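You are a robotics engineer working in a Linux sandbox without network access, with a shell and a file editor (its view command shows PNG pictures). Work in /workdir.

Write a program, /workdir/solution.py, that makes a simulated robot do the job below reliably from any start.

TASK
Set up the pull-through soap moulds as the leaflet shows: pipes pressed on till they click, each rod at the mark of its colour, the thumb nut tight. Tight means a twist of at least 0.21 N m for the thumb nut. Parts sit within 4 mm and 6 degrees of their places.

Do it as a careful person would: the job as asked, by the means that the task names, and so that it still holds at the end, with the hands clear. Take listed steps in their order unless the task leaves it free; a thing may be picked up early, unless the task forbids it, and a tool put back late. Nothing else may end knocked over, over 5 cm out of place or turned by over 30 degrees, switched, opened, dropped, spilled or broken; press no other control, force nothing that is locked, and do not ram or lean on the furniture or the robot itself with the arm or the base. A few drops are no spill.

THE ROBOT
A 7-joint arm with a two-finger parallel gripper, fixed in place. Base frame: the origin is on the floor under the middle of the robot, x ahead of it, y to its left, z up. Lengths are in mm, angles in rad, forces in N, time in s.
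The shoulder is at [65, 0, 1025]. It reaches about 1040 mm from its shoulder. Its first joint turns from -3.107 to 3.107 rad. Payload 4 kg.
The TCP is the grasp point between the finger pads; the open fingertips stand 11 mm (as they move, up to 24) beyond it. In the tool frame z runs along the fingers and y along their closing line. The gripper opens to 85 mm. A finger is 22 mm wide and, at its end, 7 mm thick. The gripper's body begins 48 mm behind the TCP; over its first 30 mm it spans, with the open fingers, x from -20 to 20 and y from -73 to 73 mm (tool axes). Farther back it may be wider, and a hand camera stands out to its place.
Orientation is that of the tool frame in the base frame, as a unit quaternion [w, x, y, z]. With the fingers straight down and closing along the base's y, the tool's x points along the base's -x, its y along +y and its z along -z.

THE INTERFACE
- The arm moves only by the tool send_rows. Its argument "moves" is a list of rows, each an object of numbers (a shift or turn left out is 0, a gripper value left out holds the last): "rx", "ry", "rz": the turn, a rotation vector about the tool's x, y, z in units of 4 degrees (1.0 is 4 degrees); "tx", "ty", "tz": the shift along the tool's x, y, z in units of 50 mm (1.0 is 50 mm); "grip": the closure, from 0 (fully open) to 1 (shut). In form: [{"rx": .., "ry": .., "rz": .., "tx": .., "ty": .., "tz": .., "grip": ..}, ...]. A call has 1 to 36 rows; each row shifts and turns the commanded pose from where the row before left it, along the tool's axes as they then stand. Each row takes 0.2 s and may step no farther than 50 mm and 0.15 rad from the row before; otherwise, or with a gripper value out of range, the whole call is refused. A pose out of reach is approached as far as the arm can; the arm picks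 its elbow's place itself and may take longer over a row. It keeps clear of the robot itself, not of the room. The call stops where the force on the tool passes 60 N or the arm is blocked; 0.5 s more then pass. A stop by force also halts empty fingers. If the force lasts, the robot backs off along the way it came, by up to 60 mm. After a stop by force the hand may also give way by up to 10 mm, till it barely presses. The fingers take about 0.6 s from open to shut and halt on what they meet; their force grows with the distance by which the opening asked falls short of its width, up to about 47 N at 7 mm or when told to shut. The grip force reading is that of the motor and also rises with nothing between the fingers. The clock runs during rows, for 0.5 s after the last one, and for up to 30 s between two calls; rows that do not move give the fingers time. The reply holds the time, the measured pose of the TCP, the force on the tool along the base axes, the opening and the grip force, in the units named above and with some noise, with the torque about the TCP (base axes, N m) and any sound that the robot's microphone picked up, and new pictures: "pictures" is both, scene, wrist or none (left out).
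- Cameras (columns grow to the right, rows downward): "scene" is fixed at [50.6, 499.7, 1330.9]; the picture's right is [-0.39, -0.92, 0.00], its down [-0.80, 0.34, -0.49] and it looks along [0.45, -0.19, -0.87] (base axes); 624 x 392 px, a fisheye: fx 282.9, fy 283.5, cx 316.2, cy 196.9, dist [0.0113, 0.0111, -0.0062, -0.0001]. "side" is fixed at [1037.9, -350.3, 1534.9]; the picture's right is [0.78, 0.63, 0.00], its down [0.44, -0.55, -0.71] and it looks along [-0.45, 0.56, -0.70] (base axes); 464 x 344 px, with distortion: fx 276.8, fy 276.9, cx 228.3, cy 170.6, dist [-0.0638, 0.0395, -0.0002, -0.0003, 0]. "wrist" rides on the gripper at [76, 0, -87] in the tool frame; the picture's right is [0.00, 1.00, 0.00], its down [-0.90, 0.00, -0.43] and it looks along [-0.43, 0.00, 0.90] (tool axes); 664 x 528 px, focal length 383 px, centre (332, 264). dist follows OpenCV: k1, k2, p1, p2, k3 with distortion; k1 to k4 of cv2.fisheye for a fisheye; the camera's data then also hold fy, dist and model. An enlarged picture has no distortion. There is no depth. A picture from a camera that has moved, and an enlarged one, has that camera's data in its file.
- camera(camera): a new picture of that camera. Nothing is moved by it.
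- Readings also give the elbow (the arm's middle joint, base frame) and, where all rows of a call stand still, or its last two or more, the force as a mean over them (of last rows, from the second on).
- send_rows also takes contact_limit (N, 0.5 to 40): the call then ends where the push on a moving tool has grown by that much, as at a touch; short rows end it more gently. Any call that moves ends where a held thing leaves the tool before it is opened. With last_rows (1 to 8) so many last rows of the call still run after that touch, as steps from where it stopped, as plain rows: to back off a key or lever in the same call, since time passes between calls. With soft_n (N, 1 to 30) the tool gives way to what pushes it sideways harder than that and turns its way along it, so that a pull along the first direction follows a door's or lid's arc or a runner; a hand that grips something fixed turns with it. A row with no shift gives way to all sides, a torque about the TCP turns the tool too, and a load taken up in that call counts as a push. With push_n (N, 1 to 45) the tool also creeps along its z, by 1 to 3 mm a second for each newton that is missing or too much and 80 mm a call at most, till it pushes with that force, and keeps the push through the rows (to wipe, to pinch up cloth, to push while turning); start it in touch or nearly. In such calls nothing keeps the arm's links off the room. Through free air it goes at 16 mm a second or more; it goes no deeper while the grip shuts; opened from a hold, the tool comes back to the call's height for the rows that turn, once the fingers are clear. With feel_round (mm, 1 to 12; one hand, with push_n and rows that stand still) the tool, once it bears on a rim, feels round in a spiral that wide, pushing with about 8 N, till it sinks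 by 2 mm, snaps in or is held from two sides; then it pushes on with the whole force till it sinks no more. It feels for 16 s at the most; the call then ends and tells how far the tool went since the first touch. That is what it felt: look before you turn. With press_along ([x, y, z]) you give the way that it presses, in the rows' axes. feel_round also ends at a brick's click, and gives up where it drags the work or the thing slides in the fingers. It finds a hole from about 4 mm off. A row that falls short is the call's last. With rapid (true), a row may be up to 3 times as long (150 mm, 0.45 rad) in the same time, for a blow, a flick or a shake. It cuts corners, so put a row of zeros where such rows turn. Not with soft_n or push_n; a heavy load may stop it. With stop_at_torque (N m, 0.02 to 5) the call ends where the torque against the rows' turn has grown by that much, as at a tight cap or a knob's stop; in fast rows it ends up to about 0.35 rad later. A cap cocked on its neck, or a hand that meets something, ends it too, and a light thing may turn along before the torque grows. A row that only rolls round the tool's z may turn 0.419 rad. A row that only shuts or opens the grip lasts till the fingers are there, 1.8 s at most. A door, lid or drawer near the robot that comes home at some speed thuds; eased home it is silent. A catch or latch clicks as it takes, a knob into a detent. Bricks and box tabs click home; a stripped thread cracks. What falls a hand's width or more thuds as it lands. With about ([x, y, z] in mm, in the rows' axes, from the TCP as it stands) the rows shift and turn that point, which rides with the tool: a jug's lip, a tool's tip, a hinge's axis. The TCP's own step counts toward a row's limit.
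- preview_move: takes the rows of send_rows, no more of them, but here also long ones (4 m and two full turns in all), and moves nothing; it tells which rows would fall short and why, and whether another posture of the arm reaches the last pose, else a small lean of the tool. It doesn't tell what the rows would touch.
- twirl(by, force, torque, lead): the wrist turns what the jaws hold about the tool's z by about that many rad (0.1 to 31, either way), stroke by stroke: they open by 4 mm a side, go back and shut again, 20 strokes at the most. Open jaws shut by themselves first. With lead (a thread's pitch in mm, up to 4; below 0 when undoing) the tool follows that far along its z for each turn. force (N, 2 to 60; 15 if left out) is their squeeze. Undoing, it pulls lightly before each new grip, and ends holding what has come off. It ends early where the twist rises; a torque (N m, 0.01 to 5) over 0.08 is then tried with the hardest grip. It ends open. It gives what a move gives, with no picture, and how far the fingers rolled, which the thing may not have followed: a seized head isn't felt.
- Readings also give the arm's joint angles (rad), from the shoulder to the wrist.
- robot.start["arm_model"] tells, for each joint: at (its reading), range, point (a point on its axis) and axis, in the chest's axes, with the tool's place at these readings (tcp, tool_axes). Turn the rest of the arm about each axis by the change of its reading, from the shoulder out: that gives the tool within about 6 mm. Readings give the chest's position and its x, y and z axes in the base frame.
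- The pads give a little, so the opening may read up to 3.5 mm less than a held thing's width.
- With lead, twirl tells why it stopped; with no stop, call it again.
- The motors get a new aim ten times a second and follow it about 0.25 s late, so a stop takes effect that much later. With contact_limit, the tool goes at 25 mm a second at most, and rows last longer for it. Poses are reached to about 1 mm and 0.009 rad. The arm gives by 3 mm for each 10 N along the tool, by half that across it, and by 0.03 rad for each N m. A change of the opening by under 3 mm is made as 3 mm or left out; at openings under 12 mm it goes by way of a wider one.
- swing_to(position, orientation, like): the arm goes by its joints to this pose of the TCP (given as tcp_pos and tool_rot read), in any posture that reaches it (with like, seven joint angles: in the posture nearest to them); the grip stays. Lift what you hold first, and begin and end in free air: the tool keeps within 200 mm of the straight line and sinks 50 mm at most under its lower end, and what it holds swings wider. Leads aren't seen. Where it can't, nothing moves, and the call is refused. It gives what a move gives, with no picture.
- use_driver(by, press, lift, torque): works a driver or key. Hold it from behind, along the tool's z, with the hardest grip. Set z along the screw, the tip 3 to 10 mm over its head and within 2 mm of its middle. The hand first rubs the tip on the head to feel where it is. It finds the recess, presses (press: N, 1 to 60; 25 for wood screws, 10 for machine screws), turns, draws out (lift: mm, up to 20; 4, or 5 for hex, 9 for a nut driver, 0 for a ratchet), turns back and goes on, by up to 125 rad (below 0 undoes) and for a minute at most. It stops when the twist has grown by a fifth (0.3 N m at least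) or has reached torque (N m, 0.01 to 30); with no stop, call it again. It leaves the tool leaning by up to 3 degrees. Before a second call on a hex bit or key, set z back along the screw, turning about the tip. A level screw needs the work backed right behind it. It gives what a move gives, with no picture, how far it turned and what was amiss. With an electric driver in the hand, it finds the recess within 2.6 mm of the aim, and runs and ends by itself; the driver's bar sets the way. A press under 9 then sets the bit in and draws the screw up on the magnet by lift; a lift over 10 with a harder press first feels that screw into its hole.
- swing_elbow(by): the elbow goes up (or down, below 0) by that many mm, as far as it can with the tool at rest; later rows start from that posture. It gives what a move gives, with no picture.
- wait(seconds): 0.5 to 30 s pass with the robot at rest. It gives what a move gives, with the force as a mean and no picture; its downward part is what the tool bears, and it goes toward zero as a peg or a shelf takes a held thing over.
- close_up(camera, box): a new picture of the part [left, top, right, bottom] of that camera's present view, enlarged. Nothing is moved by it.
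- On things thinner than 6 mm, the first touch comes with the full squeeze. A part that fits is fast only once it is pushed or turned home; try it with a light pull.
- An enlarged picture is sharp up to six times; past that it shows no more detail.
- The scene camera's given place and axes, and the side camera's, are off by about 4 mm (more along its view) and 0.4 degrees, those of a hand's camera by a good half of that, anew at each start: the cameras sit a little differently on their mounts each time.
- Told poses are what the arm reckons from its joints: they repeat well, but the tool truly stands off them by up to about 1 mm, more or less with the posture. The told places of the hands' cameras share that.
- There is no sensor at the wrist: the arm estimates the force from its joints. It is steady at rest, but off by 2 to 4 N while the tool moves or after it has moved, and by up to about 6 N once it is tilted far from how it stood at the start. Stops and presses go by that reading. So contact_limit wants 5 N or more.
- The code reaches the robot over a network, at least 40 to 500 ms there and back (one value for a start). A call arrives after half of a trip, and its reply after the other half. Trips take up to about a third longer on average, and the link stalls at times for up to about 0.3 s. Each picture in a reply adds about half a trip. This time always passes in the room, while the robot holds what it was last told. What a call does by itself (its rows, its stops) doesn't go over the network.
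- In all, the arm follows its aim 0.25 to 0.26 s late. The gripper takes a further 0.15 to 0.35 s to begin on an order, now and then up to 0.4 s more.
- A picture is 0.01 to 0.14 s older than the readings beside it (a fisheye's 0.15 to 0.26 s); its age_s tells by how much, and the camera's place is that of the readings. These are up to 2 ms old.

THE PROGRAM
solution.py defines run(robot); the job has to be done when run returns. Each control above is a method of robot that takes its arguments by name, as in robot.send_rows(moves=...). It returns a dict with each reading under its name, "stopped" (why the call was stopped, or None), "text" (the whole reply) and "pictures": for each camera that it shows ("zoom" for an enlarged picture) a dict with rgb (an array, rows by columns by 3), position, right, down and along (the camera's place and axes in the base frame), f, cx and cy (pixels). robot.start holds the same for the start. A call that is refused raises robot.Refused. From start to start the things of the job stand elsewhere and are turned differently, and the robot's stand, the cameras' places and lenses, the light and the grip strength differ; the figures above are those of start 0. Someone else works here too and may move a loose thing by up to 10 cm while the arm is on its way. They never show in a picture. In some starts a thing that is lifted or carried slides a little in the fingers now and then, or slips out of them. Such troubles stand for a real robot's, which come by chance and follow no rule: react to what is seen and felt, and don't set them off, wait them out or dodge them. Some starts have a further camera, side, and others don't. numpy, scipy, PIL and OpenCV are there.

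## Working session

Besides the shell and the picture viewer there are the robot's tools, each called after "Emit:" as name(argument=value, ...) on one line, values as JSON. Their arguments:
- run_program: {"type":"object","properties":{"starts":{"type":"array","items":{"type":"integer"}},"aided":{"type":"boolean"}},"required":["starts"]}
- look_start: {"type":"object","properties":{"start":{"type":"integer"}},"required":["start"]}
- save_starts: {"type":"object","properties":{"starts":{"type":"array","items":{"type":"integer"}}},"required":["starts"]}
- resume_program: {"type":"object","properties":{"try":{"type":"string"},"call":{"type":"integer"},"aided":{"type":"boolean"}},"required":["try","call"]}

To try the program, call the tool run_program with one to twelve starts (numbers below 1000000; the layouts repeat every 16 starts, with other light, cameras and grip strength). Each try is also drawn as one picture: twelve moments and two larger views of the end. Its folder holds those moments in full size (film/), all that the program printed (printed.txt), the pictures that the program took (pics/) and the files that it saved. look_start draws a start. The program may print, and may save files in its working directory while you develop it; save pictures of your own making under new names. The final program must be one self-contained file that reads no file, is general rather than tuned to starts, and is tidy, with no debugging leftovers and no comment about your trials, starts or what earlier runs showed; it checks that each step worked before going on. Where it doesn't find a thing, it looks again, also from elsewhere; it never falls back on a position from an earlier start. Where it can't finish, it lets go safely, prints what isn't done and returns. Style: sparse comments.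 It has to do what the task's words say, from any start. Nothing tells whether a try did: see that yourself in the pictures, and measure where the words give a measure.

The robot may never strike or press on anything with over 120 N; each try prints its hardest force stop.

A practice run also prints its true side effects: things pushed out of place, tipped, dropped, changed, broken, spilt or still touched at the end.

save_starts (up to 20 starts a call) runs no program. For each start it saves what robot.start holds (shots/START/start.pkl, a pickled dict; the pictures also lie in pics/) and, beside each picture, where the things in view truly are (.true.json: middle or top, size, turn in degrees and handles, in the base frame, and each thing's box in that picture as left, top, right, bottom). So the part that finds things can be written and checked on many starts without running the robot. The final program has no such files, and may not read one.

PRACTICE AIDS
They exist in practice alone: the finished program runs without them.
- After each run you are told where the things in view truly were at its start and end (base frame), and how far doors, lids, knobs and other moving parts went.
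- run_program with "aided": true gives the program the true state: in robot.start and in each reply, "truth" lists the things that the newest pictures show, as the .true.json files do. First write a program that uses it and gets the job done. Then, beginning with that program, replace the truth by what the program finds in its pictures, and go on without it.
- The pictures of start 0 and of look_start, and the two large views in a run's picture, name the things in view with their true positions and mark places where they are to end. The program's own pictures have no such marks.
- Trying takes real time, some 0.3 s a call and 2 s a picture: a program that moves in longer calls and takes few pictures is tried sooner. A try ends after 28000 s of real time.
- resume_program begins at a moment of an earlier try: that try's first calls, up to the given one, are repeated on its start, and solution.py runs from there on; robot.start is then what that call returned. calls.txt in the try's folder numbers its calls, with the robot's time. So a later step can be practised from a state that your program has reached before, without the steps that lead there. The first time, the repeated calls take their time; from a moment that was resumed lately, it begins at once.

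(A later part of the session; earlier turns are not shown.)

Emit:
run_program(starts=[128,129,130,131,132,133,134,135,136,137,138,139], aided=true)

```text
start 128: the program ran to its end; ended at 1031 s after 500 calls; force stops 0; side effects: none; picture: runs/035_start128/film.png
truly, at the start (base frame, mm): column stand middle [515.0, 408.0, 832.0], turned -45.0 degrees; pipe bung middle [315.0, 345.0, 755.0], turned -38.0 degrees; pipe bung middle [386.0, 508.0, 755.0], turned 9.0 degrees; pipe bung middle [79.0, 642.0, 755.0], turned 13.0 degrees; pink pull rod middle [737.0, 154.0, 822.0], turned -50.0 degrees; green pull rod middle [693.0, 341.0, 814.0], turned 148.0 degrees; brown pull rod middle [860.0, -28.0, 755.0], turned -138.0 degrees; three-armed yoke middle [619.0, 74.0, 764.0], turned -50.0 degrees; clear pipe middle [212.0, 477.0, 776.0], turned 83.0 degrees; clear pipe middle [192.0, 580.0, 808.0], turned -45.0 degrees; clear pipe middle [292.0, 644.0, 776.0], turned -169.0 degrees; thumb nut middle [693.0, 19.0, 758.0], turned -50.0 degrees; pull rod board middle [660.0, 89.0, 749.0], turned -50.0 degrees
truly, at the end (base frame, mm): column stand middle [515.0, 408.0, 832.0], turned -45.0 degrees; pipe bung middle [530.0, 353.0, 773.0], turned -115.0 degrees; pipe bung middle [556.0, 449.0, 773.0], turned 43.0 degrees; pipe bung middle [459.0, 424.0, 773.0], turned -42.0 degrees; pink pull rod middle [555.0, 449.0, 862.0], turned -14.0 degrees; green pull rod middle [459.0, 424.0, 862.0], turned 165.0 degrees; brown pull rod middle [529.0, 353.0, 862.0], turned 15.0 degrees; three-armed yoke middle [528.0, 422.0, 902.0], turned -46.0 degrees; clear pipe middle [530.0, 353.0, 836.0], turned 18.0 degrees; clear pipe middle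 [556.0, 449.0, 836.0], turned -81.0 degrees; clear pipe middle [459.0, 424.0, 836.0], turned -116.0 degrees; thumb nut middle [515.0, 408.0, 918.0], turned -21.0 degrees; pull-through mould leaflet middle [722.0, 561.0, 873.0], turned -36.0 degrees
fingers missed bung | bung moved? | pipe moved? | Done: pipes clicked on, rods at their marks, yoke on, thumb nut tight.

start 129: the program ran to its end; ended at 1064 s after 499 calls; force stops 0; side effects: none; picture: runs/035_start129/film.png
truly, at the start (base frame, mm): column stand middle [490.0, 79.0, 832.0], turned -98.0 degrees; pipe bung middle [442.0, 557.0, 755.0], turned -86.0 degrees; pipe bung middle [322.0, 195.0, 755.0], turned 173.0 degrees; pipe bung middle [398.0, 288.0, 763.0], turned 79.0 degrees; pink pull rod middle [481.0, -228.0, 822.0], turned 36.0 degrees; green pull rod middle [443.0, 0.0, 770.0], turned -31.0 degrees; brown pull rod middle [520.0, -296.0, 822.0], turned -89.0 degrees; three-armed yoke middle [355.0, -218.0, 764.0], turned -79.0 degrees; clear pipe middle [313.0, 494.0, 772.0], turned 159.0 degrees; clear pipe middle [396.0, 425.0, 808.0], turned -90.0 degrees; clear pipe middle [597.0, 483.0, 768.0], turned -154.0 degrees; thumb nut middle [333.0, -362.0, 753.0], turned -80.0 degrees; pipe board middle [396.0, 375.0, 744.0], turned -90.0 degrees
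truly, at the end (base frame, mm): column stand middle [490.0, 79.0, 832.0], turned -98.0 degrees; pipe bung middle [547.0, 71.0, 773.0], turned 166.0 degrees; pipe bung middle [468.0, 133.0, 773.0], turned -155.0 degrees; pipe bung middle [455.0, 33.0, 773.0], turned -51.0 degrees; pink pull rod middle [547.0, 71.0, 862.0], turned 72.0 degrees; green pull rod middle [468.0, 133.0, 862.0], turned -50.0 degrees; brown pull rod middle [454.0, 35.0, 862.0], turned -60.0 degrees; three-armed yoke middle [509.0, 77.0, 902.0], turned -98.0 degrees; clear pipe middle [547.0, 71.0, 836.0], turned 104.0 degrees; clear pipe middle [468.0, 133.0, 836.0], turned -161.0 degrees; clear pipe middle [455.0, 33.0, 836.0], turned -171.0 degrees; thumb nut middle [490.0, 79.0, 918.0], turned 0.0 degrees; pull-through mould leaflet middle [759.0, 41.0, 873.0], turned -87.0 degrees
bung slipped | pipe moved? | Done: pipes clicked on, rods at their marks, yoke on, thumb nut tight.

start 130: the program ran to its end; ended at 1274 s after 536 calls; force stops 0; side effects: none; picture: runs/035_start130/film.png
truly, at the start (base frame, mm): column stand middle [546.0, 70.0, 832.0], turned -90.0 degrees; pipe bung middle [542.0, 228.0, 755.0], turned 28.0 degrees; pipe bung middle [432.0, 547.0, 755.0], turned -146.0 degrees; pipe bung middle [337.0, 175.0, 755.0], turned 57.0 degrees; pink pull rod middle [700.0, -212.0, 755.0], turned -47.0 degrees; green pull rod middle [539.0, -82.0, 814.0], turned -83.0 degrees; brown pull rod middle [539.0, -319.0, 822.0], turned -92.0 degrees; three-armed yoke middle [401.0, -225.0, 764.0], turned -92.0 degrees; clear pipe middle [319.0, 409.0, 776.0], turned -40.0 degrees; clear pipe middle [446.0, 425.0, 808.0], turned -90.0 degrees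; clear pipe middle [572.0, 331.0, 776.0], turned 132.0 degrees; thumb nut middle [490.0, -415.0, 750.0], turned 175.0 degrees; pull rod board middle [441.0, -241.0, 749.0], turned -92.0 degrees
truly, at the end (base frame, mm): column stand middle [546.0, 70.0, 832.0], turned -90.0 degrees; pipe bung middle [605.0, 70.0, 773.0], turned 24.0 degrees; pipe bung middle [517.0, 20.0, 773.0], turned -17.0 degrees; pipe bung middle [516.0, 120.0, 773.0], turned 96.0 degrees; pink pull rod middle [604.0, 71.0, 862.0], turned -101.0 degrees; green pull rod middle [516.0, 120.0, 862.0], turned -53.0 degrees; brown pull rod middle [517.0, 20.0, 862.0], turned -56.0 degrees; three-armed yoke middle [565.0, 70.0, 902.0], turned -90.0 degrees; clear pipe middle [517.0, 20.0, 836.0], turned 160.0 degrees; clear pipe middle [605.0, 70.0, 836.0], turned -118.0 degrees; clear pipe middle [516.0, 120.0, 836.0], turned 67.0 degrees; thumb nut middle [546.0, 70.0, 918.0], turned -150.0 degrees; pull-through mould leaflet middle [822.0, 104.0, 873.0], turned -83.0 degrees
pink rod slipped | pink rod slipped | pink rod moved? | Done: pipes clicked on, rods at their marks, yoke on, thumb nut tight.

start 131: the program ran to its end; ended at 1182 s after 554 calls; force stops 0; side effects: none; picture: runs/035_start131/film.png
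truly, at the start (base frame, mm): column stand middle [407.0, 455.0, 832.0], turned -68.0 degrees; pipe bung middle [201.0, 394.0, 755.0], turned -126.0 degrees; pipe bung middle [292.0, 650.0, 760.0], turned 20.0 degrees; pipe bung middle [198.0, 835.0, 755.0], turned -103.0 degrees; pink pull rod middle [687.0, 251.0, 822.0], turned 175.0 degrees; green pull rod middle [613.0, 301.0, 822.0], turned -124.0 degrees; brown pull rod middle [711.0, 159.0, 822.0], turned -74.0 degrees; three-armed yoke middle [561.0, 146.0, 764.0], turned -49.0 degrees; clear pipe middle [50.0, 486.0, 776.0], turned 50.0 degrees; clear pipe middle [97.0, 635.0, 808.0], turned -49.0 degrees; clear pipe middle [166.0, 696.0, 808.0], turned -49.0 degrees; thumb nut middle [636.0, 92.0, 758.0], turned -49.0 degrees; pull rod board middle [602.0, 162.0, 749.0], turned -49.0 degrees
truly, at the end (base frame, mm): column stand middle [407.0, 455.0, 832.0], turned -68.0 degrees; pipe bung middle [460.0, 476.0, 773.0], turned 144.0 degrees; pipe bung middle [398.0, 397.0, 773.0], turned 133.0 degrees; pipe bung middle [362.0, 491.0, 773.0], turned -27.0 degrees; pink pull rod middle [461.0, 476.0, 862.0], turned -159.0 degrees; green pull rod middle [362.0, 491.0, 862.0], turned -92.0 degrees; brown pull rod middle [398.0, 398.0, 862.0], turned -29.0 degrees; three-armed yoke middle [424.0, 462.0, 902.0], turned -69.0 degrees; clear pipe middle [398.0, 397.0, 836.0], turned 155.0 degrees; clear pipe middle [460.0, 476.0, 836.0], turned -95.0 degrees; clear pipe middle [362.0, 491.0, 836.0], turned -17.0 degrees; thumb nut middle [407.0, 455.0, 918.0], turned -12.0 degrees; pull-through mould leaflet middle [646.0, 629.0, 873.0], turned -49.0 degrees
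bung slipped | pipe moved? | fingers missed bung | bung moved? | pipe slipped | yoke slipped | Done: pipes clicked on, rods at their marks, yoke on, thumb nut tight.

start 132: the program ran to its end; ended at 999 s after 482 calls; force stops 0; side effects: none; picture: runs/035_start132/film.png
truly, at the start (base frame, mm): column stand middle [496.0, -33.0, 832.0], turned -86.0 degrees; pipe bung middle [277.0, -27.0, 755.0], turned 24.0 degrees; pipe bung middle [350.0, 159.0, 755.0], turned -123.0 degrees; pipe bung middle [504.0, 138.0, 755.0], turned 66.0 degrees; pink pull rod middle [496.0, -354.0, 822.0], turned -85.0 degrees; green pull rod middle [485.0, -128.0, 769.0], turned 5.0 degrees; brown pull rod middle [515.0, -441.0, 822.0], turned -123.0 degrees; three-armed yoke middle [355.0, -351.0, 764.0], turned -85.0 degrees; clear pipe middle [282.0, 345.0, 776.0], turned 88.0 degrees; clear pipe middle [410.0, 338.0, 808.0], turned -97.0 degrees; clear pipe middle [511.0, 312.0, 776.0], turned 103.0 degrees; thumb nut middle [421.0, -508.0, 750.0], turned 116.0 degrees; pipe board middle [404.0, 288.0, 744.0], turned -97.0 degrees
truly, at the end (base frame, mm): column stand middle [496.0, -33.0, 832.0], turned -86.0 degrees; pipe bung middle [471.0, -85.0, 773.0], turned -64.0 degrees; pipe bung middle [554.0, -28.0, 773.0], turned -106.0 degrees; pipe bung middle [463.0, 15.0, 773.0], turned 119.0 degrees; pink pull rod middle [554.0, -28.0, 862.0], turned -51.0 degrees; green pull rod middle [463.0, 15.0, 862.0], turned 149.0 degrees; brown pull rod middle [471.0, -85.0, 862.0], turned -101.0 degrees; three-armed yoke middle [515.0, -32.0, 902.0], turned -85.0 degrees; clear pipe middle [471.0, -85.0, 836.0], turned -156.0 degrees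; clear pipe middle [554.0, -28.0, 836.0], turned -147.0 degrees; clear pipe middle [463.0, 15.0, 836.0], turned 166.0 degrees; thumb nut middle [496.0, -33.0, 918.0], turned 145.0 degrees; pull-through mould leaflet middle [754.0, -57.0, 873.0], turned -94.0 degrees
pipe lies otherwise than it seemed | Done: pipes clicked on, rods at their marks, yoke on, thumb nut tight.

start 133: the program ran to its end; ended at 1097 s after 499 calls; force stops 0; side effects: none; picture: runs/035_start133/film.png
truly, at the start (base frame, mm): column stand middle [435.0, 446.0, 832.0], turned -47.0 degrees; pipe bung middle [364.0, 278.0, 755.0], turned 76.0 degrees; pipe bung middle [71.0, 595.0, 763.0], turned -45.0 degrees; pipe bung middle [13.0, 519.0, 755.0], turned -70.0 degrees; pink pull rod middle [678.0, 187.0, 822.0], turned 116.0 degrees; green pull rod middle [540.0, 395.0, 770.0], turned 44.0 degrees; brown pull rod middle [834.0, 74.0, 755.0], turned -134.0 degrees; three-armed yoke middle [561.0, 135.0, 764.0], turned -49.0 degrees; clear pipe middle [193.0, 450.0, 768.0], turned -27.0 degrees; clear pipe middle [121.0, 651.0, 808.0], turned -45.0 degrees; clear pipe middle [186.0, 716.0, 808.0], turned -45.0 degrees; thumb nut middle [669.0, 72.0, 758.0], turned 153.0 degrees; pipe board middle [156.0, 616.0, 744.0], turned -45.0 degrees
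truly, at the end (base frame, mm): column stand middle [435.0, 446.0, 832.0], turned -47.0 degrees; pipe bung middle [448.0, 390.0, 773.0], turned 2.0 degrees; pipe bung middle [477.0, 485.0, 773.0], turned -143.0 degrees; pipe bung middle [380.0, 464.0, 773.0], turned -130.0 degrees; pink pull rod middle [476.0, 485.0, 862.0], turned 143.0 degrees; green pull rod middle [379.0, 464.0, 862.0], turned -66.0 degrees; brown pull rod middle [448.0, 390.0, 862.0], turned -129.0 degrees; three-armed yoke middle [448.0, 459.0, 902.0], turned -47.0 degrees; clear pipe middle [448.0, 390.0, 836.0], turned -23.0 degrees; clear pipe middle [477.0, 485.0, 836.0], turned -82.0 degrees; clear pipe middle [380.0, 464.0, 836.0], turned -85.0 degrees; thumb nut middle [435.0, 446.0, 918.0], turned -179.0 degrees; pull-through mould leaflet middle [651.0, 645.0, 873.0], turned -28.0 degrees
Done: pipes clicked on, rods at their marks, yoke on, thumb nut tight.

start 134: the program ran to its end; ended at 1349 s after 542 calls; force stops 0; side effects: none; picture: runs/035_start134/film.png
truly, at the start (base frame, mm): column stand middle [393.0, 472.0, 832.0], turned 133.0 degrees; pipe bung middle [-50.0, 751.0, 755.0], turned 54.0 degrees; pipe bung middle [322.0, 305.0, 755.0], turned -40.0 degrees; pipe bung middle [353.0, 668.0, 755.0], turned 142.0 degrees; pink pull rod middle [638.0, 293.0, 822.0], turned -180.0 degrees; green pull rod middle [510.0, 367.0, 814.0], turned 135.0 degrees; brown pull rod middle [703.0, 253.0, 822.0], turned -124.0 degrees; three-armed yoke middle [513.0, 202.0, 764.0], turned -45.0 degrees; clear pipe middle [60.0, 569.0, 776.0], turned 99.0 degrees; clear pipe middle [86.0, 687.0, 808.0], turned -45.0 degrees; clear pipe middle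 [163.0, 842.0, 768.0], turned -125.0 degrees; thumb nut middle [658.0, 145.0, 750.0], turned -154.0 degrees; pull rod board middle [552.0, 220.0, 749.0], turned -45.0 degrees
truly, at the end (base frame, mm): column stand middle [393.0, 472.0, 832.0], turned 133.0 degrees; pipe bung middle [351.0, 432.0, 773.0], turned 125.0 degrees; pipe bung middle [449.0, 455.0, 773.0], turned -65.0 degrees; pipe bung middle [380.0, 528.0, 773.0], turned 140.0 degrees; pink pull rod middle [351.0, 432.0, 862.0], turned -155.0 degrees; green pull rod middle [449.0, 454.0, 862.0], turned 144.0 degrees; brown pull rod middle [380.0, 529.0, 862.0], turned -87.0 degrees; three-armed yoke middle [390.0, 490.0, 902.0], turned 13.0 degrees; clear pipe middle [351.0, 432.0, 836.0], turned -159.0 degrees; clear pipe middle [380.0, 528.0, 836.0], turned -68.0 degrees; clear pipe middle [449.0, 455.0, 836.0], turned -101.0 degrees; thumb nut middle [393.0, 472.0, 918.0], turned -68.0 degrees; pull-through mould leaflet middle [553.0, 696.0, 873.0], turned -42.0 degrees
pipe moved? | pipe slipped | brown rod slipped | Done: pipes clicked on, rods at their marks, yoke on, thumb nut tight.

start 135: the program ran to its end; ended at 973 s after 455 calls; force stops 0; side effects: none; picture: runs/035_start135/film.png
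truly, at the start (base frame, mm): column stand middle [548.0, 0.0, 832.0], turned -149.0 degrees; pipe bung middle [350.0, 122.0, 755.0], turned -21.0 degrees; pipe bung middle [568.0, 471.0, 755.0], turned -108.0 degrees; pipe bung middle [430.0, 472.0, 755.0], turned -33.0 degrees; pink pull rod middle [574.0, -352.0, 822.0], turned 27.0 degrees; green pull rod middle [575.0, -235.0, 822.0], turned -82.0 degrees; brown pull rod middle [587.0, -539.0, 755.0], turned -137.0 degrees; three-armed yoke middle [443.0, -314.0, 764.0], turned -82.0 degrees; clear pipe middle [452.0, 214.0, 776.0], turned -156.0 degrees; clear pipe middle [496.0, 325.0, 808.0], turned -90.0 degrees; clear pipe middle [627.0, 371.0, 776.0], turned -105.0 degrees; thumb nut middle [383.0, -444.0, 758.0], turned -3.0 degrees; pull rod board middle [486.0, -323.0, 749.0], turned -82.0 degrees
truly, at the end (base frame, mm): column stand middle [548.0, 0.0, 832.0], turned -149.0 degrees; pipe bung middle [577.0, -50.0, 773.0], turned -59.0 degrees; pipe bung middle [576.0, 50.0, 773.0], turned -141.0 degrees; pipe bung middle [490.0, -1.0, 773.0], turned 50.0 degrees; pink pull rod middle [578.0, -50.0, 862.0], turned 55.0 degrees; green pull rod middle [575.0, 51.0, 862.0], turned -51.0 degrees; brown pull rod middle [490.0, -1.0, 862.0], turned -127.0 degrees; three-armed yoke middle [558.0, 17.0, 902.0], turned -29.0 degrees; clear pipe middle [577.0, -50.0, 836.0], turned 119.0 degrees; clear pipe middle [576.0, 50.0, 836.0], turned -110.0 degrees; clear pipe middle [490.0, -1.0, 836.0], turned -118.0 degrees; thumb nut middle [548.0, 0.0, 918.0], turned 26.0 degrees; pull-through mould leaflet middle [863.0, -20.0, 873.0], turned -105.0 degrees
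Done: pipes clicked on, rods at their marks, yoke on, thumb nut tight.

start 136: the program ran to its end; ended at 956 s after 451 calls; force stops 0; side effects: none; picture: runs/035_start136/film.png
truly, at the start (base frame, mm): column stand middle [530.0, -106.0, 832.0], turned -7.0 degrees; pipe bung middle [441.0, 157.0, 763.0], turned 36.0 degrees; pipe bung middle [529.0, 385.0, 755.0], turned -50.0 degrees; pipe bung middle [310.0, -11.0, 755.0], turned -146.0 degrees; pink pull rod middle [579.0, -394.0, 822.0], turned -114.0 degrees; green pull rod middle [549.0, -305.0, 822.0], turned -91.0 degrees; brown pull rod middle [538.0, -471.0, 822.0], turned -79.0 degrees; three-armed yoke middle [407.0, -363.0, 764.0], turned -91.0 degrees; clear pipe middle [374.0, 357.0, 774.0], turned 28.0 degrees; clear pipe middle [437.0, 287.0, 808.0], turned -94.0 degrees; clear pipe middle [559.0, 172.0, 776.0], turned 37.0 degrees; thumb nut middle [398.0, -508.0, 753.0], turned -173.0 degrees; pull-through mould leaflet middle [764.0, -124.0, 873.0], turned -91.0 degrees; pull rod board middle [448.0, -378.0, 749.0], turned -91.0 degrees
truly, at the end (base frame, mm): column stand middle [530.0, -106.0, 832.0], turned -7.0 degrees; pipe bung middle [477.0, -129.0, 773.0], turned -104.0 degrees; pipe bung middle [537.0, -49.0, 773.0], turned -49.0 degrees; pipe bung middle [576.0, -140.0, 773.0], turned -143.0 degrees; pink pull rod middle [536.0, -49.0, 862.0], turned -79.0 degrees; green pull rod middle [477.0, -129.0, 862.0], turned -82.0 degrees; brown pull rod middle [576.0, -139.0, 862.0], turned -62.0 degrees; three-armed yoke middle [545.0, -118.0, 902.0], turned -127.0 degrees; clear pipe middle [576.0, -140.0, 836.0], turned 67.0 degrees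; clear pipe middle [537.0, -49.0, 836.0], turned -102.0 degrees; clear pipe middle [477.0, -129.0, 836.0], turned 49.0 degrees; thumb nut middle [530.0, -106.0, 918.0], turned -153.0 degrees; pull-through mould leaflet middle [764.0, -124.0, 873.0], turned -91.0 degrees
Done: pipes clicked on, rods at their marks, yoke on, thumb nut tight.

start 137: the program ran to its end; ended at 1243 s after 592 calls; force stops 0; side effects: none; picture: runs/035_start137/film.png
truly, at the start (base frame, mm): column stand middle [525.0, 17.0, 832.0], turned 111.0 degrees; pipe bung middle [320.0, 78.0, 755.0], turned 142.0 degrees; pipe bung middle [314.0, -37.0, 755.0], turned 147.0 degrees; pipe bung middle [598.0, 450.0, 755.0], turned 29.0 degrees; pink pull rod middle [677.0, -331.0, 814.0], turned -80.0 degrees; green pull rod middle [545.0, -106.0, 770.0], turned -7.0 degrees; brown pull rod middle [543.0, -538.0, 755.0], turned 143.0 degrees; three-armed yoke middle [396.0, -310.0, 764.0], turned -90.0 degrees; clear pipe middle [277.0, 357.0, 768.0], turned 80.0 degrees; clear pipe middle [408.0, 326.0, 776.0], turned -154.0 degrees; clear pipe middle [545.0, 234.0, 776.0], turned 178.0 degrees; thumb nut middle [417.0, -400.0, 758.0], turned -90.0 degrees; pull rod board middle [437.0, -325.0, 749.0], turned -90.0 degrees; pull-through mould leaflet middle [815.0, -57.0, 873.0], turned -83.0 degrees
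truly, at the end (base frame, mm): column stand middle [525.0, 17.0, 832.0], turned 111.0 degrees; pipe bung middle [569.0, -19.0, 773.0], turned 121.0 degrees; pipe bung middle [470.0, -3.0, 773.0], turned 33.0 degrees; pipe bung middle [533.0, 74.0, 773.0], turned 18.0 degrees; pink pull rod middle [470.0, -3.0, 862.0], turned -56.0 degrees; green pull rod middle [569.0, -19.0, 862.0], turned -76.0 degrees; brown pull rod middle [533.0, 74.0, 862.0], turned -84.0 degrees; three-armed yoke middle [540.0, 6.0, 902.0], turned -129.0 degrees; clear pipe middle [569.0, -19.0, 836.0], turned -99.0 degrees; clear pipe middle [470.0, -3.0, 836.0], turned -84.0 degrees; clear pipe middle [533.0, 74.0, 836.0], turned -132.0 degrees; thumb nut middle [525.0, 17.0, 918.0], turned -66.0 degrees; pull-through mould leaflet middle [815.0, -57.0, 873.0], turned -83.0 degrees; pipe board middle [446.0, 275.0, 744.0], turned -90.0 degrees
bung lies otherwise than it seemed | fingers met something at bung | bung moved? | Done: pipes clicked on, rods at their marks, yoke on, thumb nut tight.

start 138: the program ran to its end; ended at 990 s after 415 calls; force stops 0; side effects: none; picture: runs/035_start138/film.png
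truly, at the start (base frame, mm): column stand middle [445.0, 359.0, 832.0], turned -140.0 degrees; pipe bung middle [306.0, 210.0, 755.0], turned 38.0 degrees; pipe bung middle [-29.0, 587.0, 755.0], turned 150.0 degrees; pipe bung middle [15.0, 666.0, 755.0], turned -30.0 degrees; pink pull rod middle [769.0, 285.0, 814.0], turned 34.0 degrees; green pull rod middle [585.0, 239.0, 822.0], turned 170.0 degrees; brown pull rod middle [742.0, 118.0, 822.0], turned -130.0 degrees; three-armed yoke middle [552.0, 83.0, 764.0], turned -43.0 degrees; clear pipe middle [180.0, 389.0, 773.0], turned 16.0 degrees; clear pipe middle [121.0, 580.0, 808.0], turned -45.0 degrees; clear pipe middle [202.0, 570.0, 775.0], turned -140.0 degrees; thumb nut middle [690.0, 5.0, 750.0], turned 65.0 degrees; pipe board middle [156.0, 545.0, 744.0], turned -45.0 degrees
truly, at the end (base frame, mm): column stand middle [446.0, 360.0, 832.0], turned -140.0 degrees; pipe bung middle [466.0, 414.0, 773.0], turned 18.0 degrees; pipe bung middle [388.0, 350.0, 773.0], turned 105.0 degrees; pipe bung middle [483.0, 316.0, 773.0], turned -122.0 degrees; pink pull rod middle [483.0, 316.0, 862.0], turned 55.0 degrees; green pull rod middle [466.0, 415.0, 862.0], turned -170.0 degrees; brown pull rod middle [389.0, 350.0, 862.0], turned -97.0 degrees; three-armed yoke middle [452.0, 377.0, 902.0], turned -20.0 degrees; clear pipe middle [388.0, 350.0, 836.0], turned -83.0 degrees; clear pipe middle [466.0, 414.0, 836.0], turned -77.0 degrees; clear pipe middle [483.0, 316.0, 836.0], turned 148.0 degrees; thumb nut middle [446.0, 360.0, 918.0], turned 101.0 degrees; pull-through mould leaflet middle [597.0, 615.0, 873.0], turned -60.0 degrees
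bung slipped | Done: pipes clicked on, rods at their marks, yoke on, thumb nut tight.

start 139: the program ran to its end; ended at 35 s after 4 calls; force stops 0; side effects: none; picture: runs/035_start139/film.png
truly, at the start (base frame, mm): column stand middle [410.0, 371.0, 832.0], turned 34.0 degrees; pipe bung middle [321.0, 215.0, 755.0], turned 134.0 degrees; pipe bung middle [177.0, 331.0, 755.0], turned -96.0 degrees; pipe bung middle [192.0, 611.0, 763.0], turned 115.0 degrees; pink pull rod middle [753.0, 359.0, 814.0], turned 4.0 degrees; green pull rod middle [480.0, 313.0, 770.0], turned -128.0 degrees; brown pull rod middle [797.0, 17.0, 755.0], turned -143.0 degrees; three-armed yoke middle [531.0, 94.0, 764.0], turned -46.0 degrees; clear pipe middle [100.0, 459.0, 776.0], turned -57.0 degrees; clear pipe middle [111.0, 571.0, 808.0], turned -47.0 degrees; clear pipe middle [131.0, 684.0, 773.0], turned 39.0 degrees; thumb nut middle [642.0, -50.0, 750.0], turned 158.0 degrees; pipe board middle [145.0, 535.0, 744.0], turned -47.0 degrees
truly, at the end (base frame, mm): column stand middle [410.0, 371.0, 832.0], turned 34.0 degrees; pipe bung middle [321.0, 215.0, 755.0], turned 134.0 degrees; pipe bung middle [177.0, 331.0, 755.0], turned -96.0 degrees; pipe bung middle [192.0, 611.0, 763.0], turned 115.0 degrees; pink pull rod middle [753.0, 359.0, 814.0], turned 4.0 degrees; green pull rod middle [480.0, 313.0, 770.0], turned -128.0 degrees; brown pull rod middle [797.0, 17.0, 755.0], turned -143.0 degrees; three-armed yoke middle [531.0, 94.0, 764.0], turned -46.0 degrees; clear pipe middle [100.0, 459.0, 776.0], turned -57.0 degrees; clear pipe middle [111.0, 571.0, 808.0], turned -47.0 degrees; clear pipe middle [131.0, 684.0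, 773.0], turned 39.0 degrees; thumb nut middle [642.0, -50.0, 750.0], turned 158.0 degrees
Stopped: 'bool' object has no attribute 'astype'. Not done: bung, bung, bung, pipe, pipe, pipe, rod, rod, rod, yoke, nut
```

```bash
cd /workdir; cat runs/035_start139/log.txt | cut -c1-200; cat runs/035_start139/calls.txt; grep -E "^(t:|tcp_pos|tool_rot|joint angles|elbow)" runs/035_start139/replies.txt | paste - - - - - | cut -c1-220; for d in runs/035_* runs/030_*; do grep -E "^(tcp_pos|joint angles)" $d/replies.txt | sed -n '1p;4p' | paste - - | cut -c1-150; done
```

```text
   2.1 PRINT Stopped: 'bool' object has no attribute 'astype'. Not done: bung, bung, bung, pipe, pipe, pipe, rod, rod, rod, yoke, nut
1 0.1 s camera
2 2.1 s send_rows
3 33.9 s send_rows
4 34.8 s send_rows
t: 0.0	tcp_pos: [13.6, 459.5, 1044.0]	tool_rot: [0.0, 0.0, 1.0, 0.0]	joint angles: [1.66, 0.375, -0.012, 1.396, 0.005, 1.37, 1.468]	elbow: [52.0, 154.2, 1416.1]
t: 2.1	tcp_pos: [13.6, 459.4, 1129.6]	tool_rot: [0.0, 0.0, 1.0, 0.0]	joint angles: [1.648, 0.361, -0.033, 1.145, 0.012, 1.635, 1.463]	elbow: [54.0, 148.0, 1419.0]
t: 33.9	tcp_pos: [13.8, 459.3, 1209.6]	tool_rot: [0.0, 0.0, 1.0, 0.0]	joint angles: [1.646, 0.408, -0.047, 0.813, 0.019, 1.922, 1.459]	elbow: [53.0, 167.0, 1410.9]
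t: 34.8	tcp_pos: [13.9, 459.3, 1209.7]	tool_rot: [0.0, 0.0, 1.0, 0.0]	joint angles: [1.646, 0.408, -0.045, 0.813, 0.019, 1.922, 1.459]	elbow: [53.0, 167.0, 1410.9]
tcp_pos: [459.7, 2.0, 1044.7]	joint angles: [-0.801, 0.707, -1.724, 1.333, 0.733, 1.848, 2.412]
tcp_pos: [261.1, 377.7, 1074.0]	joint angles: [1.023, 0.274, -0.075, 1.267, 0.017, 1.599, 2.047]
tcp_pos: [410.8, -282.3, 1097.1]	joint angles: [-0.38, 0.337, 0.464, 1.203, -0.148, 1.632, -2.33]
tcp_pos: [452.7, 77.2, 1079.4]	joint angles: [-0.557, 0.393, -1.159, 1.332, 0.361, 1.639, 2.595]
tcp_pos: [332.9, 317.4, 1020.7]	joint angles: [0.813, 0.251, -0.061, 1.295, 0.016, 1.595, 2.271]
tcp_pos: [225.6, 401.1, 1050.7]	joint angles: [1.154, 0.288, -0.03, 1.246, 0.009, 1.606, 1.958]
tcp_pos: [413.5, 130.4, 1048.6]	joint angles: [-0.407, 0.272, -1.023, 1.401, 0.232, 1.592, 2.548]
tcp_pos: [403.4, -290.8, 1087.5]	joint angles: [-0.45, 0.333, 0.394, 1.201, -0.126, 1.63, -2.325]
tcp_pos: [443.7, -119.4, 1085.0]	joint angles: [-0.045, 0.208, 0.339, 1.361, -0.068, 1.583, -2.766]
tcp_pos: [452.9, -78.7, 1081.6]	joint angles: [0.072, 0.202, 0.354, 1.368, -0.072, 1.581, -2.869]
tcp_pos: [288.8, 357.4, 1066.2]	joint angles: [0.946, 0.267, -0.075, 1.278, 0.019, 1.599, 2.122]
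tcp_pos: [13.6, 459.5, 1044.0]	joint angles: [1.648, 0.361, -0.033, 1.145, 0.012, 1.635, 1.463]
tcp_pos: [485.9, -138.3, 1001.6]	joint angles: [0.175, 0.368, 0.782, 1.218, -0.257, 1.651, -2.594]
tcp_pos: [488.5, -238.2, 995.0]	joint angles: [-0.204, 0.454, 0.562, 1.047, -0.237, 1.696, -2.454]
tcp_pos: [421.4, 184.0, 1077.0]	joint angles: [0.051, 0.262, -0.576, 1.328, 0.143, 1.59, 2.531]
tcp_pos: [95.5, 449.3, 1005.4]	joint angles: [1.431, 0.333, -0.089, 1.187, 0.03, 1.623, 1.625]
tcp_pos: [344.2, 307.7, 1078.1]	joint angles: [0.801, 0.25, -0.028, 1.3, 0.007, 1.592, 2.313]
tcp_pos: [432.4, 57.9, 1056.3]	joint angles: [2.33, -0.682, 1.302, 1.456, 0.681, 1.829, 2.244]
tcp_pos: [438.3, -79.5, 1070.3]	joint angles: [0.372, 0.19, 0.742, 1.419, -0.129, 1.58, -2.784]
tcp_pos: [360.6, 249.6, 1000.4]	joint angles: [0.478, 0.195, -0.271, 1.377, 0.052, 1.574, 2.398]
```

```bash
cd /workdir && wc -l src/*.py && cat src/b_arm.py
```

```text
  240 src/a_shapes.py
  384 src/b_arm.py
  403 src/c_vision.py
  269 src/d_eyes.py
  193 src/e_plan.py
  382 src/f_job.py
 1871 total


# ---------------------------------------------------------------- kinematics

SHOULDER = np.array([60.0, 0.0, 1025.0])
UPPER_ARM, FOREARM, HAND = 420.8, 314.3, 309.5
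REACH, FARTHEST = 724.0, 1020.0
OVER_ALL, STRIDE, RUNG = 205.0, 160.0, 20.0
WALL_GAP = 26.0
JOINT_ROOM = np.array([2.9, 2.05, 2.9, 2.42, 2.9, 1.93, 2.85])
AHEAD = (0.4, 0.35, 0.0, 1.3, 0.0, 1.4)
SWIVELS = np.array([0, -0.2, 0.2, -0.4, 0.4, -0.6, 0.6, -0.8, 0.8])
OWN_BODY = np.array([cylinder(25, 700, 1500, -60, 170), box(-50, 25, 100, 240, 1475, 1535),
                     box(-120, 160, -130, 220, 600, 745)], float)
OWN_COLUMN = np.array([cylinder(55, 740, 1090, *SHOULDER[:2])], float)


def bearing(point):
    return np.arctan2(point[1] - SHOULDER[1], point[0] - SHOULDER[0])


def forward(q):
    """The tool's pose, and points along the arm from the shoulder to the TCP."""
    upper = shift(*SHOULDER) @ spin("z", q[0]) @ spin("y", q[1]) @ shift(z=UPPER_ARM)
    lower = upper @ spin("z", -q[2]) @ spin("y", q[3]) @ shift(z=FOREARM)
    tool = lower @ spin("z", -q[4]) @ spin("y", q[5]) @ spin("z", np.pi - q[6]) @ shift(z=HAND)
    joints = [SHOULDER, upper[:3, 3], lower[:3, 3], tool[:3, 3]]
    return tool, np.vstack([np.linspace(a, b, 7) for a, b in zip(joints, joints[1:])])


def pieces(start, end):
    """Postures that cut a swing into pieces which keep near their straight lines, as the robot demands."""
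    path = np.array([forward(q)[0][:3, 3] for q in np.linspace(start, end, 9)])
    sag = min(path[0, 2], path[-1, 2]) - path[:, 2].min()
    if sag < 30 and norm(path - np.linspace(path[0], path[-1], 9), axis=1).max() < 170:
        return [end]
    half = (start + end) / 2
    return pieces(start, half) + pieces(half, end)


def nudged(q, way):
    """A posture close by that has the tool shifted that way."""
    tool = forward(q)[0]
    near = [forward(q + nudge)[0] for nudge in 1e-4 * np.eye(7)]
    rates = np.array([np.r_[(t - tool)[:3, 3], HAND * rotvec(t[:3, :3] @ tool[:3, :3].T)] for t in near]) / 1e-4
    return q + np.linalg.lstsq(rates.T, [*way, 0, 0, 0], rcond=0.01)[0]


def detour(first, last, number):
    """Postures to pass: none at first, then with the arm more and more drawn up, then scattered ones too."""
    share = (0, 0.2, 0.45, 1)[number] if number < 4 else number % 3 / 2
    stops = np.array([first, last])
    for q in stops:
        q[:4] += share * ((bearing(forward(q)[1][14]), 0, 0, 1.3) - q[:4])
    if number > 3 and number % 2 == 0:
        stops = np.array([(*AHEAD, (first[6] + last[6]) / 2)])
    if number > 4:
        stops += np.random.default_rng(number).normal(size=7) * (0.25, 0.25, 0.4, 0.3, 0.4, 0.4, 0)
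    return [first, *stops, last] if number else [first, last]


def roll_pitch_roll(m):
    first = np.arctan2(m[1, 2], m[0, 2])
    for a in (first, first - np.copysign(np.pi, first)):
        rest = spin("z", -a)[:3, :3] @ m[:3, :3]
        yield a, np.arctan2(rest[0, 2], rest[2, 2]), np.arctan2(rest[1, 0], rest[1, 1])


def postures(tool):
    """Joint angles that reach the pose, those with the elbow highest first."""
    wrist = tool[:3, 3] - HAND * tool[:3, 2] - SHOULDER
    span = norm(wrist)
    if not 280 < span < REACH:
        return
    elbow = np.arccos((span ** 2 - UPPER_ARM ** 2 - FOREARM ** 2) / (2 * UPPER_ARM * FOREARM))
    pitch = (np.arctan2(norm(wrist[:2]), wrist[2])
             - np.arctan2(FOREARM * np.sin(elbow), UPPER_ARM + FOREARM * np.cos(elbow)))
    upright = spin("z", np.arctan2(wrist[1], wrist[0])) @ spin("y", pitch)
    for swivel in SWIVELS:
        upper = pose(turn_of(wrist / span * swivel)) @ upright
        a, b, c = min(roll_pitch_roll(upper), key=lambda e: abs(e[2]))
        rest = (upper @ spin("y", elbow))[:3, :3].T @ tool[:3, :3] * (-1, -1, 1)
        for d, e, f in sorted(roll_pitch_roll(rest), key=lambda e: abs(e[0])):
            q = np.array([a, b, -c, elbow, -d, e, -f])
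            if (abs(q) < JOINT_ROOM).all() and abs(e) > 0.2 and abs(d) < 2.2:
                yield q


def within_reach(tool):
    """The pose, drawn level towards the robot as far as its reach asks."""
    wrist = tool[:3, 3] - HAND * tool[:3, 2] - SHOULDER
    room = np.sqrt(max((REACH - 4) ** 2 - wrist[2] ** 2, 0))
    return shift(*(-unit(wrist[:2]) * max(norm(wrist[:2]) - room, 0))) @ tool


def hand_pose(at, azimuth, lean, roll=0.0):
    """Fingers down and leaning outward; with no roll the camera is on the outer side."""
    return (shift(*at) @ spin("z", azimuth) @ spin("y", -np.radians(lean))
            @ spin("z", np.radians(roll)) @ spin("x", np.pi))


# ---------------------------------------------------------------- the room

PARTS = [("yoke", "", 1), ("bung", "", 3), *(("rod", c, 1) for c in COLOURS), ("nut", "", 1), ("pipe", "", 3)]


class Room:
    """What stands on and around the bench; up to the height `unknown` there may be more."""

    def __init__(self):
        self.level = BENCH_GUESS
        self.unknown = 280.0
        self.stand, self.leaflet = (Thing(kind, np.eye(4), lost=True) for kind in ("stand", "leaflet"))
        self.parts = [Thing(kind, np.eye(4), colour, lost=True)
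                      for kind, colour, count in PARTS for _ in range(count)]
        self.bare = self.spots = np.zeros((0, 3))
        self.front, self.walls = np.zeros(3), np.zeros((0, 3))  # inward normal and offset
        self.flats = np.zeros((0, 8))

    @property
    def things(self):
        """All whose place is known."""
        return [t for t in (self.stand, self.leaflet, *self.parts) if not (t.lost or t.fitted and self.stand.lost)]

    def others(self, thing):
        return [t for t in self.things if t is not thing]

    def obstacles(self, but=()):
        return np.vstack([np.zeros((0, 3))] + [t.cloud() for t in self.things if t not in but])

    def wall_room(self, points):
        """How far the points keep from the walls, which low down stand a little off the bench."""
        gaps = points[:, :2] @ self.walls[:, :2].T - self.walls[:, 2]
        return (gaps + WALL_GAP * (points[:, 2:] < self.level + 80)).min(initial=np.inf)

    def inland(self, point):
        return self.front @ (*point[:2], -1)

    def allows(self, q):
        """Whether the arm keeps clear of the robot itself and of the walls."""
        spine = forward(q)[1]
        return (distance(OWN_BODY[:2], spine) > 80 and distance(OWN_BODY[2:], spine) > 40
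                and distance(OWN_COLUMN, spine[14:]) > 75 and self.wall_room(spine[:19]) > 65)

    def postures(self, tool):
        return filter(self.allows, postures(tool))

    def posture(self, tool):
        return next(self.postures(tool), None)

    def clearance(self, tool, opening, cloud, load=None):
        """How far the hand, and a load (kind, pose in the hand), keep from the cloud and the walls."""
        local = apply(inv(tool), cloud)
        local = local[(abs(local - (20, 0, -60)) < (190, 150, 280)).all(1)]
        gap = distance(hand_solids(opening), local[(abs(local - (20, 0, -140)) < (115, 110, 200)).all(1)])
        if load:
            gap = min(gap, distance(SOLIDS[load[0]], apply(inv(load[1]), local)))
        return min(gap, self.wall_room(hand_points(tool, opening, load)))

    def headroom(self, tool, opening, load=None):
        return hand_points(tool, opening, load)[:, 2].min() - self.level - self.unknown

    def tip_room(self, tool, opening, but):
        """How far the corners of the hand keep from the bench and all that is on it."""
        points = hand_points(tool, opening)
        gaps = [points[:, 2].min() - self.level]
        near = self.flats[norm(self.flats[:, :2] - tool[:2, 3], axis=1) < 130]
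        if len(near):
            gaps.append(distance(near, points[points[:, 2] < self.level + 30]))
        return min(gaps + [distance(SOLIDS[t.kind], apply(inv(t.frame), points))
                           for t in self.things if t is not but and norm(t.middle - tool[:3, 3]) < 260])

    def free_places(self, radius, thing):
        """Handy places on bare wood with that much room round them, the best first."""
        def cells(points):
            return tuple((points[:, :2] // 8).astype(int).clip(-200, 199).T + 200)

        def room_within(points, but=np.zeros((0, 3))):
            inside = np.zeros((400, 400), np.uint8)
            inside[cells(points)] = 1
            inside[cells(but)] = 0
            return 8 * cv2.distanceTransform(inside, cv2.DIST_L2, 5)[cells(self.bare)] - 6

        space, inland = room_within(self.bare, self.obstacles(but=[thing])), room_within(self.spots)
        reach = norm((self.bare - SHOULDER)[:, :2], axis=1)
        merit = (np.minimum(space, radius + 40) + 0.25 * np.minimum(inland, 170)
                 - 0.3 * np.maximum(abs(reach - 470) - 110, 0) - 0.07 * norm(self.bare - thing.middle, axis=1))
        places = []
        for k in np.argsort(-merit):
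            if space[k] > radius and len(places) < 9 and all(norm(self.bare[k] - p) > 70 for p in places):
                places.append(self.bare[k])
        return places


# ---------------------------------------------------------------- the arm

class Arm:
    """Moves the robot, and keeps track of its aim and of what it holds."""

    def __init__(self, robot, room):
        self.robot, self.room = robot, room
        self.held, self.in_hand, self.heard = None, None, ""
        self.note(robot.start)
        self.aim = self.tool.copy()

    def note(self, reply):
        w, x, y, z = reply["tool_rot"]
        self.tool = pose(Rotation.from_quat([x, y, z, w]).as_matrix(), reply["tcp_pos"])
        self.joints = np.array(reply["joint angles"])
        self.opening = reply["grip_width"]
        self.reply = reply
        self.heard += str(reply.get("heard", ""))
        if self.held:
            thing = self.held
            thing.frame = self.tool @ self.in_hand
            if "left the tool" in (reply["stopped"] or "") or self.opening < 1:
                self.aim, self.held, thing.lost = self.tool.copy(), None, True
                raise Slipped(f"the {thing.name} has slipped out of the fingers")
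        return reply

    @property
    def load(self):
        return (self.held.kind, self.in_hand) if self.held else None

    def rows(self, moves, **options):
        return self.note(self.robot.send_rows(moves=moves, pictures="none", **options))

    def line(self, goal, step=30.0, **options):
        """Goes straight to the pose; tells whether it got there."""
        start, step = self.aim, min(step, 15) if self.held else step
        way, turn = goal[:3, 3] - start[:3, 3], rotvec(start[:3, :3].T @ goal[:3, :3])
        count = int(np.clip(np.ceil(max(norm(way) / step, norm(turn) / 0.1)), 1, 36))
        keys = ("tx", "ty", "tz", "rx", "ry", "rz")
        moves = []
        for k in range(count):
            along = blend(start, goal, k / count)[:3, :3].T @ way / 50
            moves.append(dict(zip(keys, (np.r_[along, np.degrees(turn) / 4] / count).tolist())))
        reply = self.rows(moves, **options)
        if "out of reach" in reply["text"]:
            self.aim = self.tool.copy()
            return False
        if reply["stopped"]:
            share = (self.tool[:3, 3] - start[:3, 3]) @ way / (way @ way + 1e-9)
            self.aim = blend(start, goal, share) if norm(way) > 1 else self.tool.copy()
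            return False
        self.aim = goal
        return True

    def push(self, force, seconds=2.4, **options):
        reply = self.rows([{}] * int(seconds / 0.2), push_n=force, **options)
        self.aim = self.tool.copy()
        return reply

    def twirl(self, by, torque):
        """Turns what is between the fingers; tells whether the twist has reached the torque."""
        reply = self.note(self.robot.twirl(by=by, force=15, torque=torque, lead=float(np.copysign(PITCH, by))))
        self.aim = self.tool.copy()
        return "torque asked for" in (reply["stopped"] or "")

    def grip(self, opening):
        closure = float(np.clip(1 - opening / FULL_OPEN, 0, 1))
        return self.rows([{"grip": closure}])

    def swing(self, goal, q, splits=2):
        """Goes by the joints; in halves where the whole would tip a held thing too far."""
        x, y, z, w = Rotation.from_matrix(goal[:3, :3]).as_quat().tolist()
        try:
            reply = self.robot.swing_to(position=goal[:3, 3].tolist(), orientation=[w, x, y, z],
                                        like=q.tolist())
        except self.robot.Refused:
            half = (self.joints + q) / 2
            return (splits > 0 and self.swing(forward(half)[0], half, splits - 1)
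                    and self.swing(goal, q, splits - 1))
        self.note(reply)
        self.aim = self.tool.copy() if reply["stopped"] else goal
        if reply["stopped"]:
            raise Trouble(f"the arm was stopped on its way: {reply['stopped']}")
        return True

    def passable(self, tools, cloud, margin):
        room = self.room
        return all(room.headroom(t, self.opening, self.load) > margin
                   and room.clearance(t, self.opening, cloud, self.load) > margin for t in tools)

    def swing_is_clear(self, start, end, cloud, margin):
        qs = np.linspace(start, end, int(abs(end - start).max() / 0.07) + 3)
        return ((abs(end) < JOINT_ROOM).all() and all(self.room.allows(q) for q in qs[2:])
                and self.passable((forward(q)[0] for q in qs), cloud, margin))

    def climbs(self, low, high, cloud):
        """Whether the straight way between the poses is clear."""
        gaps = [self.room.clearance(blend(low, high, s), self.opening, cloud, self.load) for s in np.linspace(0, 1, 12)]
        return min(gaps) > min(3, gaps[0] - 1)

    def summit(self, low, height, cloud, margin):
        """A pose that high over the bench, with room round it and a clear way down to the low one."""
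        room = self.room
        top = shift(z=max(height - room.unknown - room.headroom(low, self.opening, self.load), 0)) @ low
        for aside, turn in [(0, 0), *itertools.product((35, 80), np.radians([0, 60, -60, 120, -120, 180]))]:
            high = within_reach(shift(*-aside * heading(bearing(low[:3, 3]) + turn)) @ top)
            if (self.passable([high], cloud, margin + 2) and room.posture(high) is not None
                    and self.climbs(low, high, cloud)):
                return high

    def routes(self, goal, cloud):
        """Ways to above the pose, low with a load and else over everything: (lift, postures, end)."""
        @functools.cache
        def legs(height, margin):
            lift, above = (self.summit(t, height, cloud, margin) for t in (self.aim, goal))
            if lift is None or above is None:
                return []
            first = min(self.room.postures(lift), key=lambda q: norm(q - self.joints))
            first = first if norm(lift - self.aim) > 1 else self.joints
            return [(lift, first, last, above) for last in itertools.islice(self.room.postures(above), 3)]

        levels = [(height, 18) for height in (OVER_ALL, OVER_ALL + 40, OVER_ALL + 90, 160, 110, 60, 20)]
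        if self.held:
            levels = [(height, 30) for height in (55, 95, 135, 175)] + levels
        for number, (height, margin) in itertools.product(range(22), levels):
            for lift, first, last, above in legs(height, margin):
                swings = list(itertools.pairwise(detour(first, last, number)))
                if all(self.swing_is_clear(*ends, cloud, margin) for ends in swings):
                    yield lift, [first] + [q for ends in swings for q in pieces(*ends)], above

    def gently(self, lift, stops, above, goal, cloud):
        """The route in strides that keep the load low and off the bench's front edge, as far as there is room."""
        room = self.room

        def load_at(q):
            return self.held.at(forward(q)[0] @ self.in_hand).middle

        def extend(rungs, way, length):
            for _ in range(int(length / RUNG)):
                rung = nudged(rungs[-1], RUNG * way)
                if not self.swing_is_clear(rungs[-1], rung, cloud, 21):
                    break
                rungs.append(rung)

        def lowered(high, rungs):
            return shift(z=-RUNG * (len(rungs) - 1)) @ high

        ladders = [[stops[0]]]
        for a, b in itertools.pairwise(stops):
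            length = norm(np.diff([load_at(q) for q in np.linspace(a, b, 9)], axis=0), axis=1).sum()
            ladders += [[q] for q in np.linspace(a, b, int(length / STRIDE) + 2)[1:]]
        inland = min(max(room.inland(load_at(stops[k])) for k in (0, -1)) + RUNG, 220)
        for rungs in ladders[1:-1]:
            extend(rungs, np.r_[room.front[:2], 0], inland - room.inland(load_at(rungs[0])))
        for rungs in ladders:
            extend(rungs, -UP, room.headroom(forward(rungs[-1])[0], self.opening, self.load) - 32)
        for low, high, rungs in ((self.aim, lift, ladders[0]), (goal, above, ladders[-1])):
            while len(rungs) > 1 and not (lowered(high, rungs)[2, 3] > low[2, 3]
                                          and self.climbs(low, lowered(high, rungs), cloud)):
                rungs.pop()
        k = 0
        while k < len(ladders) - 1:
            a, b = ladders[k:k + 2]
            if max(len(a), len(b)) == 1 or self.swing_is_clear(a[-1], b[-1], cloud, 18):
                k += 1
            else:
                min((r for r in (a, b) if len(r) > 1), key=lambda r: load_at(r[-1])[2]).pop()
                k = max(k - 1, 0)
        return lowered(lift, ladders[0]), [rungs[-1] for rungs in ladders], lowered(above, ladders[-1])

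    def hover(self, goal):
        """Goes through free air to where the pose lies clear below."""
        cloud = self.room.obstacles(but=[self.held])
        for _ in range(3):
            for route in itertools.islice(self.routes(goal, cloud), 4):
                lift, (_, *stops), above = self.gently(*route, goal, cloud) if self.held else route
                if norm(lift - self.aim) > 1 and not self.line(lift):
                    break
                if abs(stops - self.joints).max() < 0.15 and self.line(above):
                    return
                poses = [forward(q)[0] for q in stops[:-1]] + [above]
                if all(self.swing(t, q) for t, q in zip(poses, stops)):
                    return
                if norm(lift - self.aim) > 1:
                    break
        raise NoWay("found no way for the arm")

    def go(self, goal, step=30.0):
        if norm(goal - self.aim) > 0.01 and not self.line(goal, step):
            raise NoWay("the arm fell short of its aim")
```

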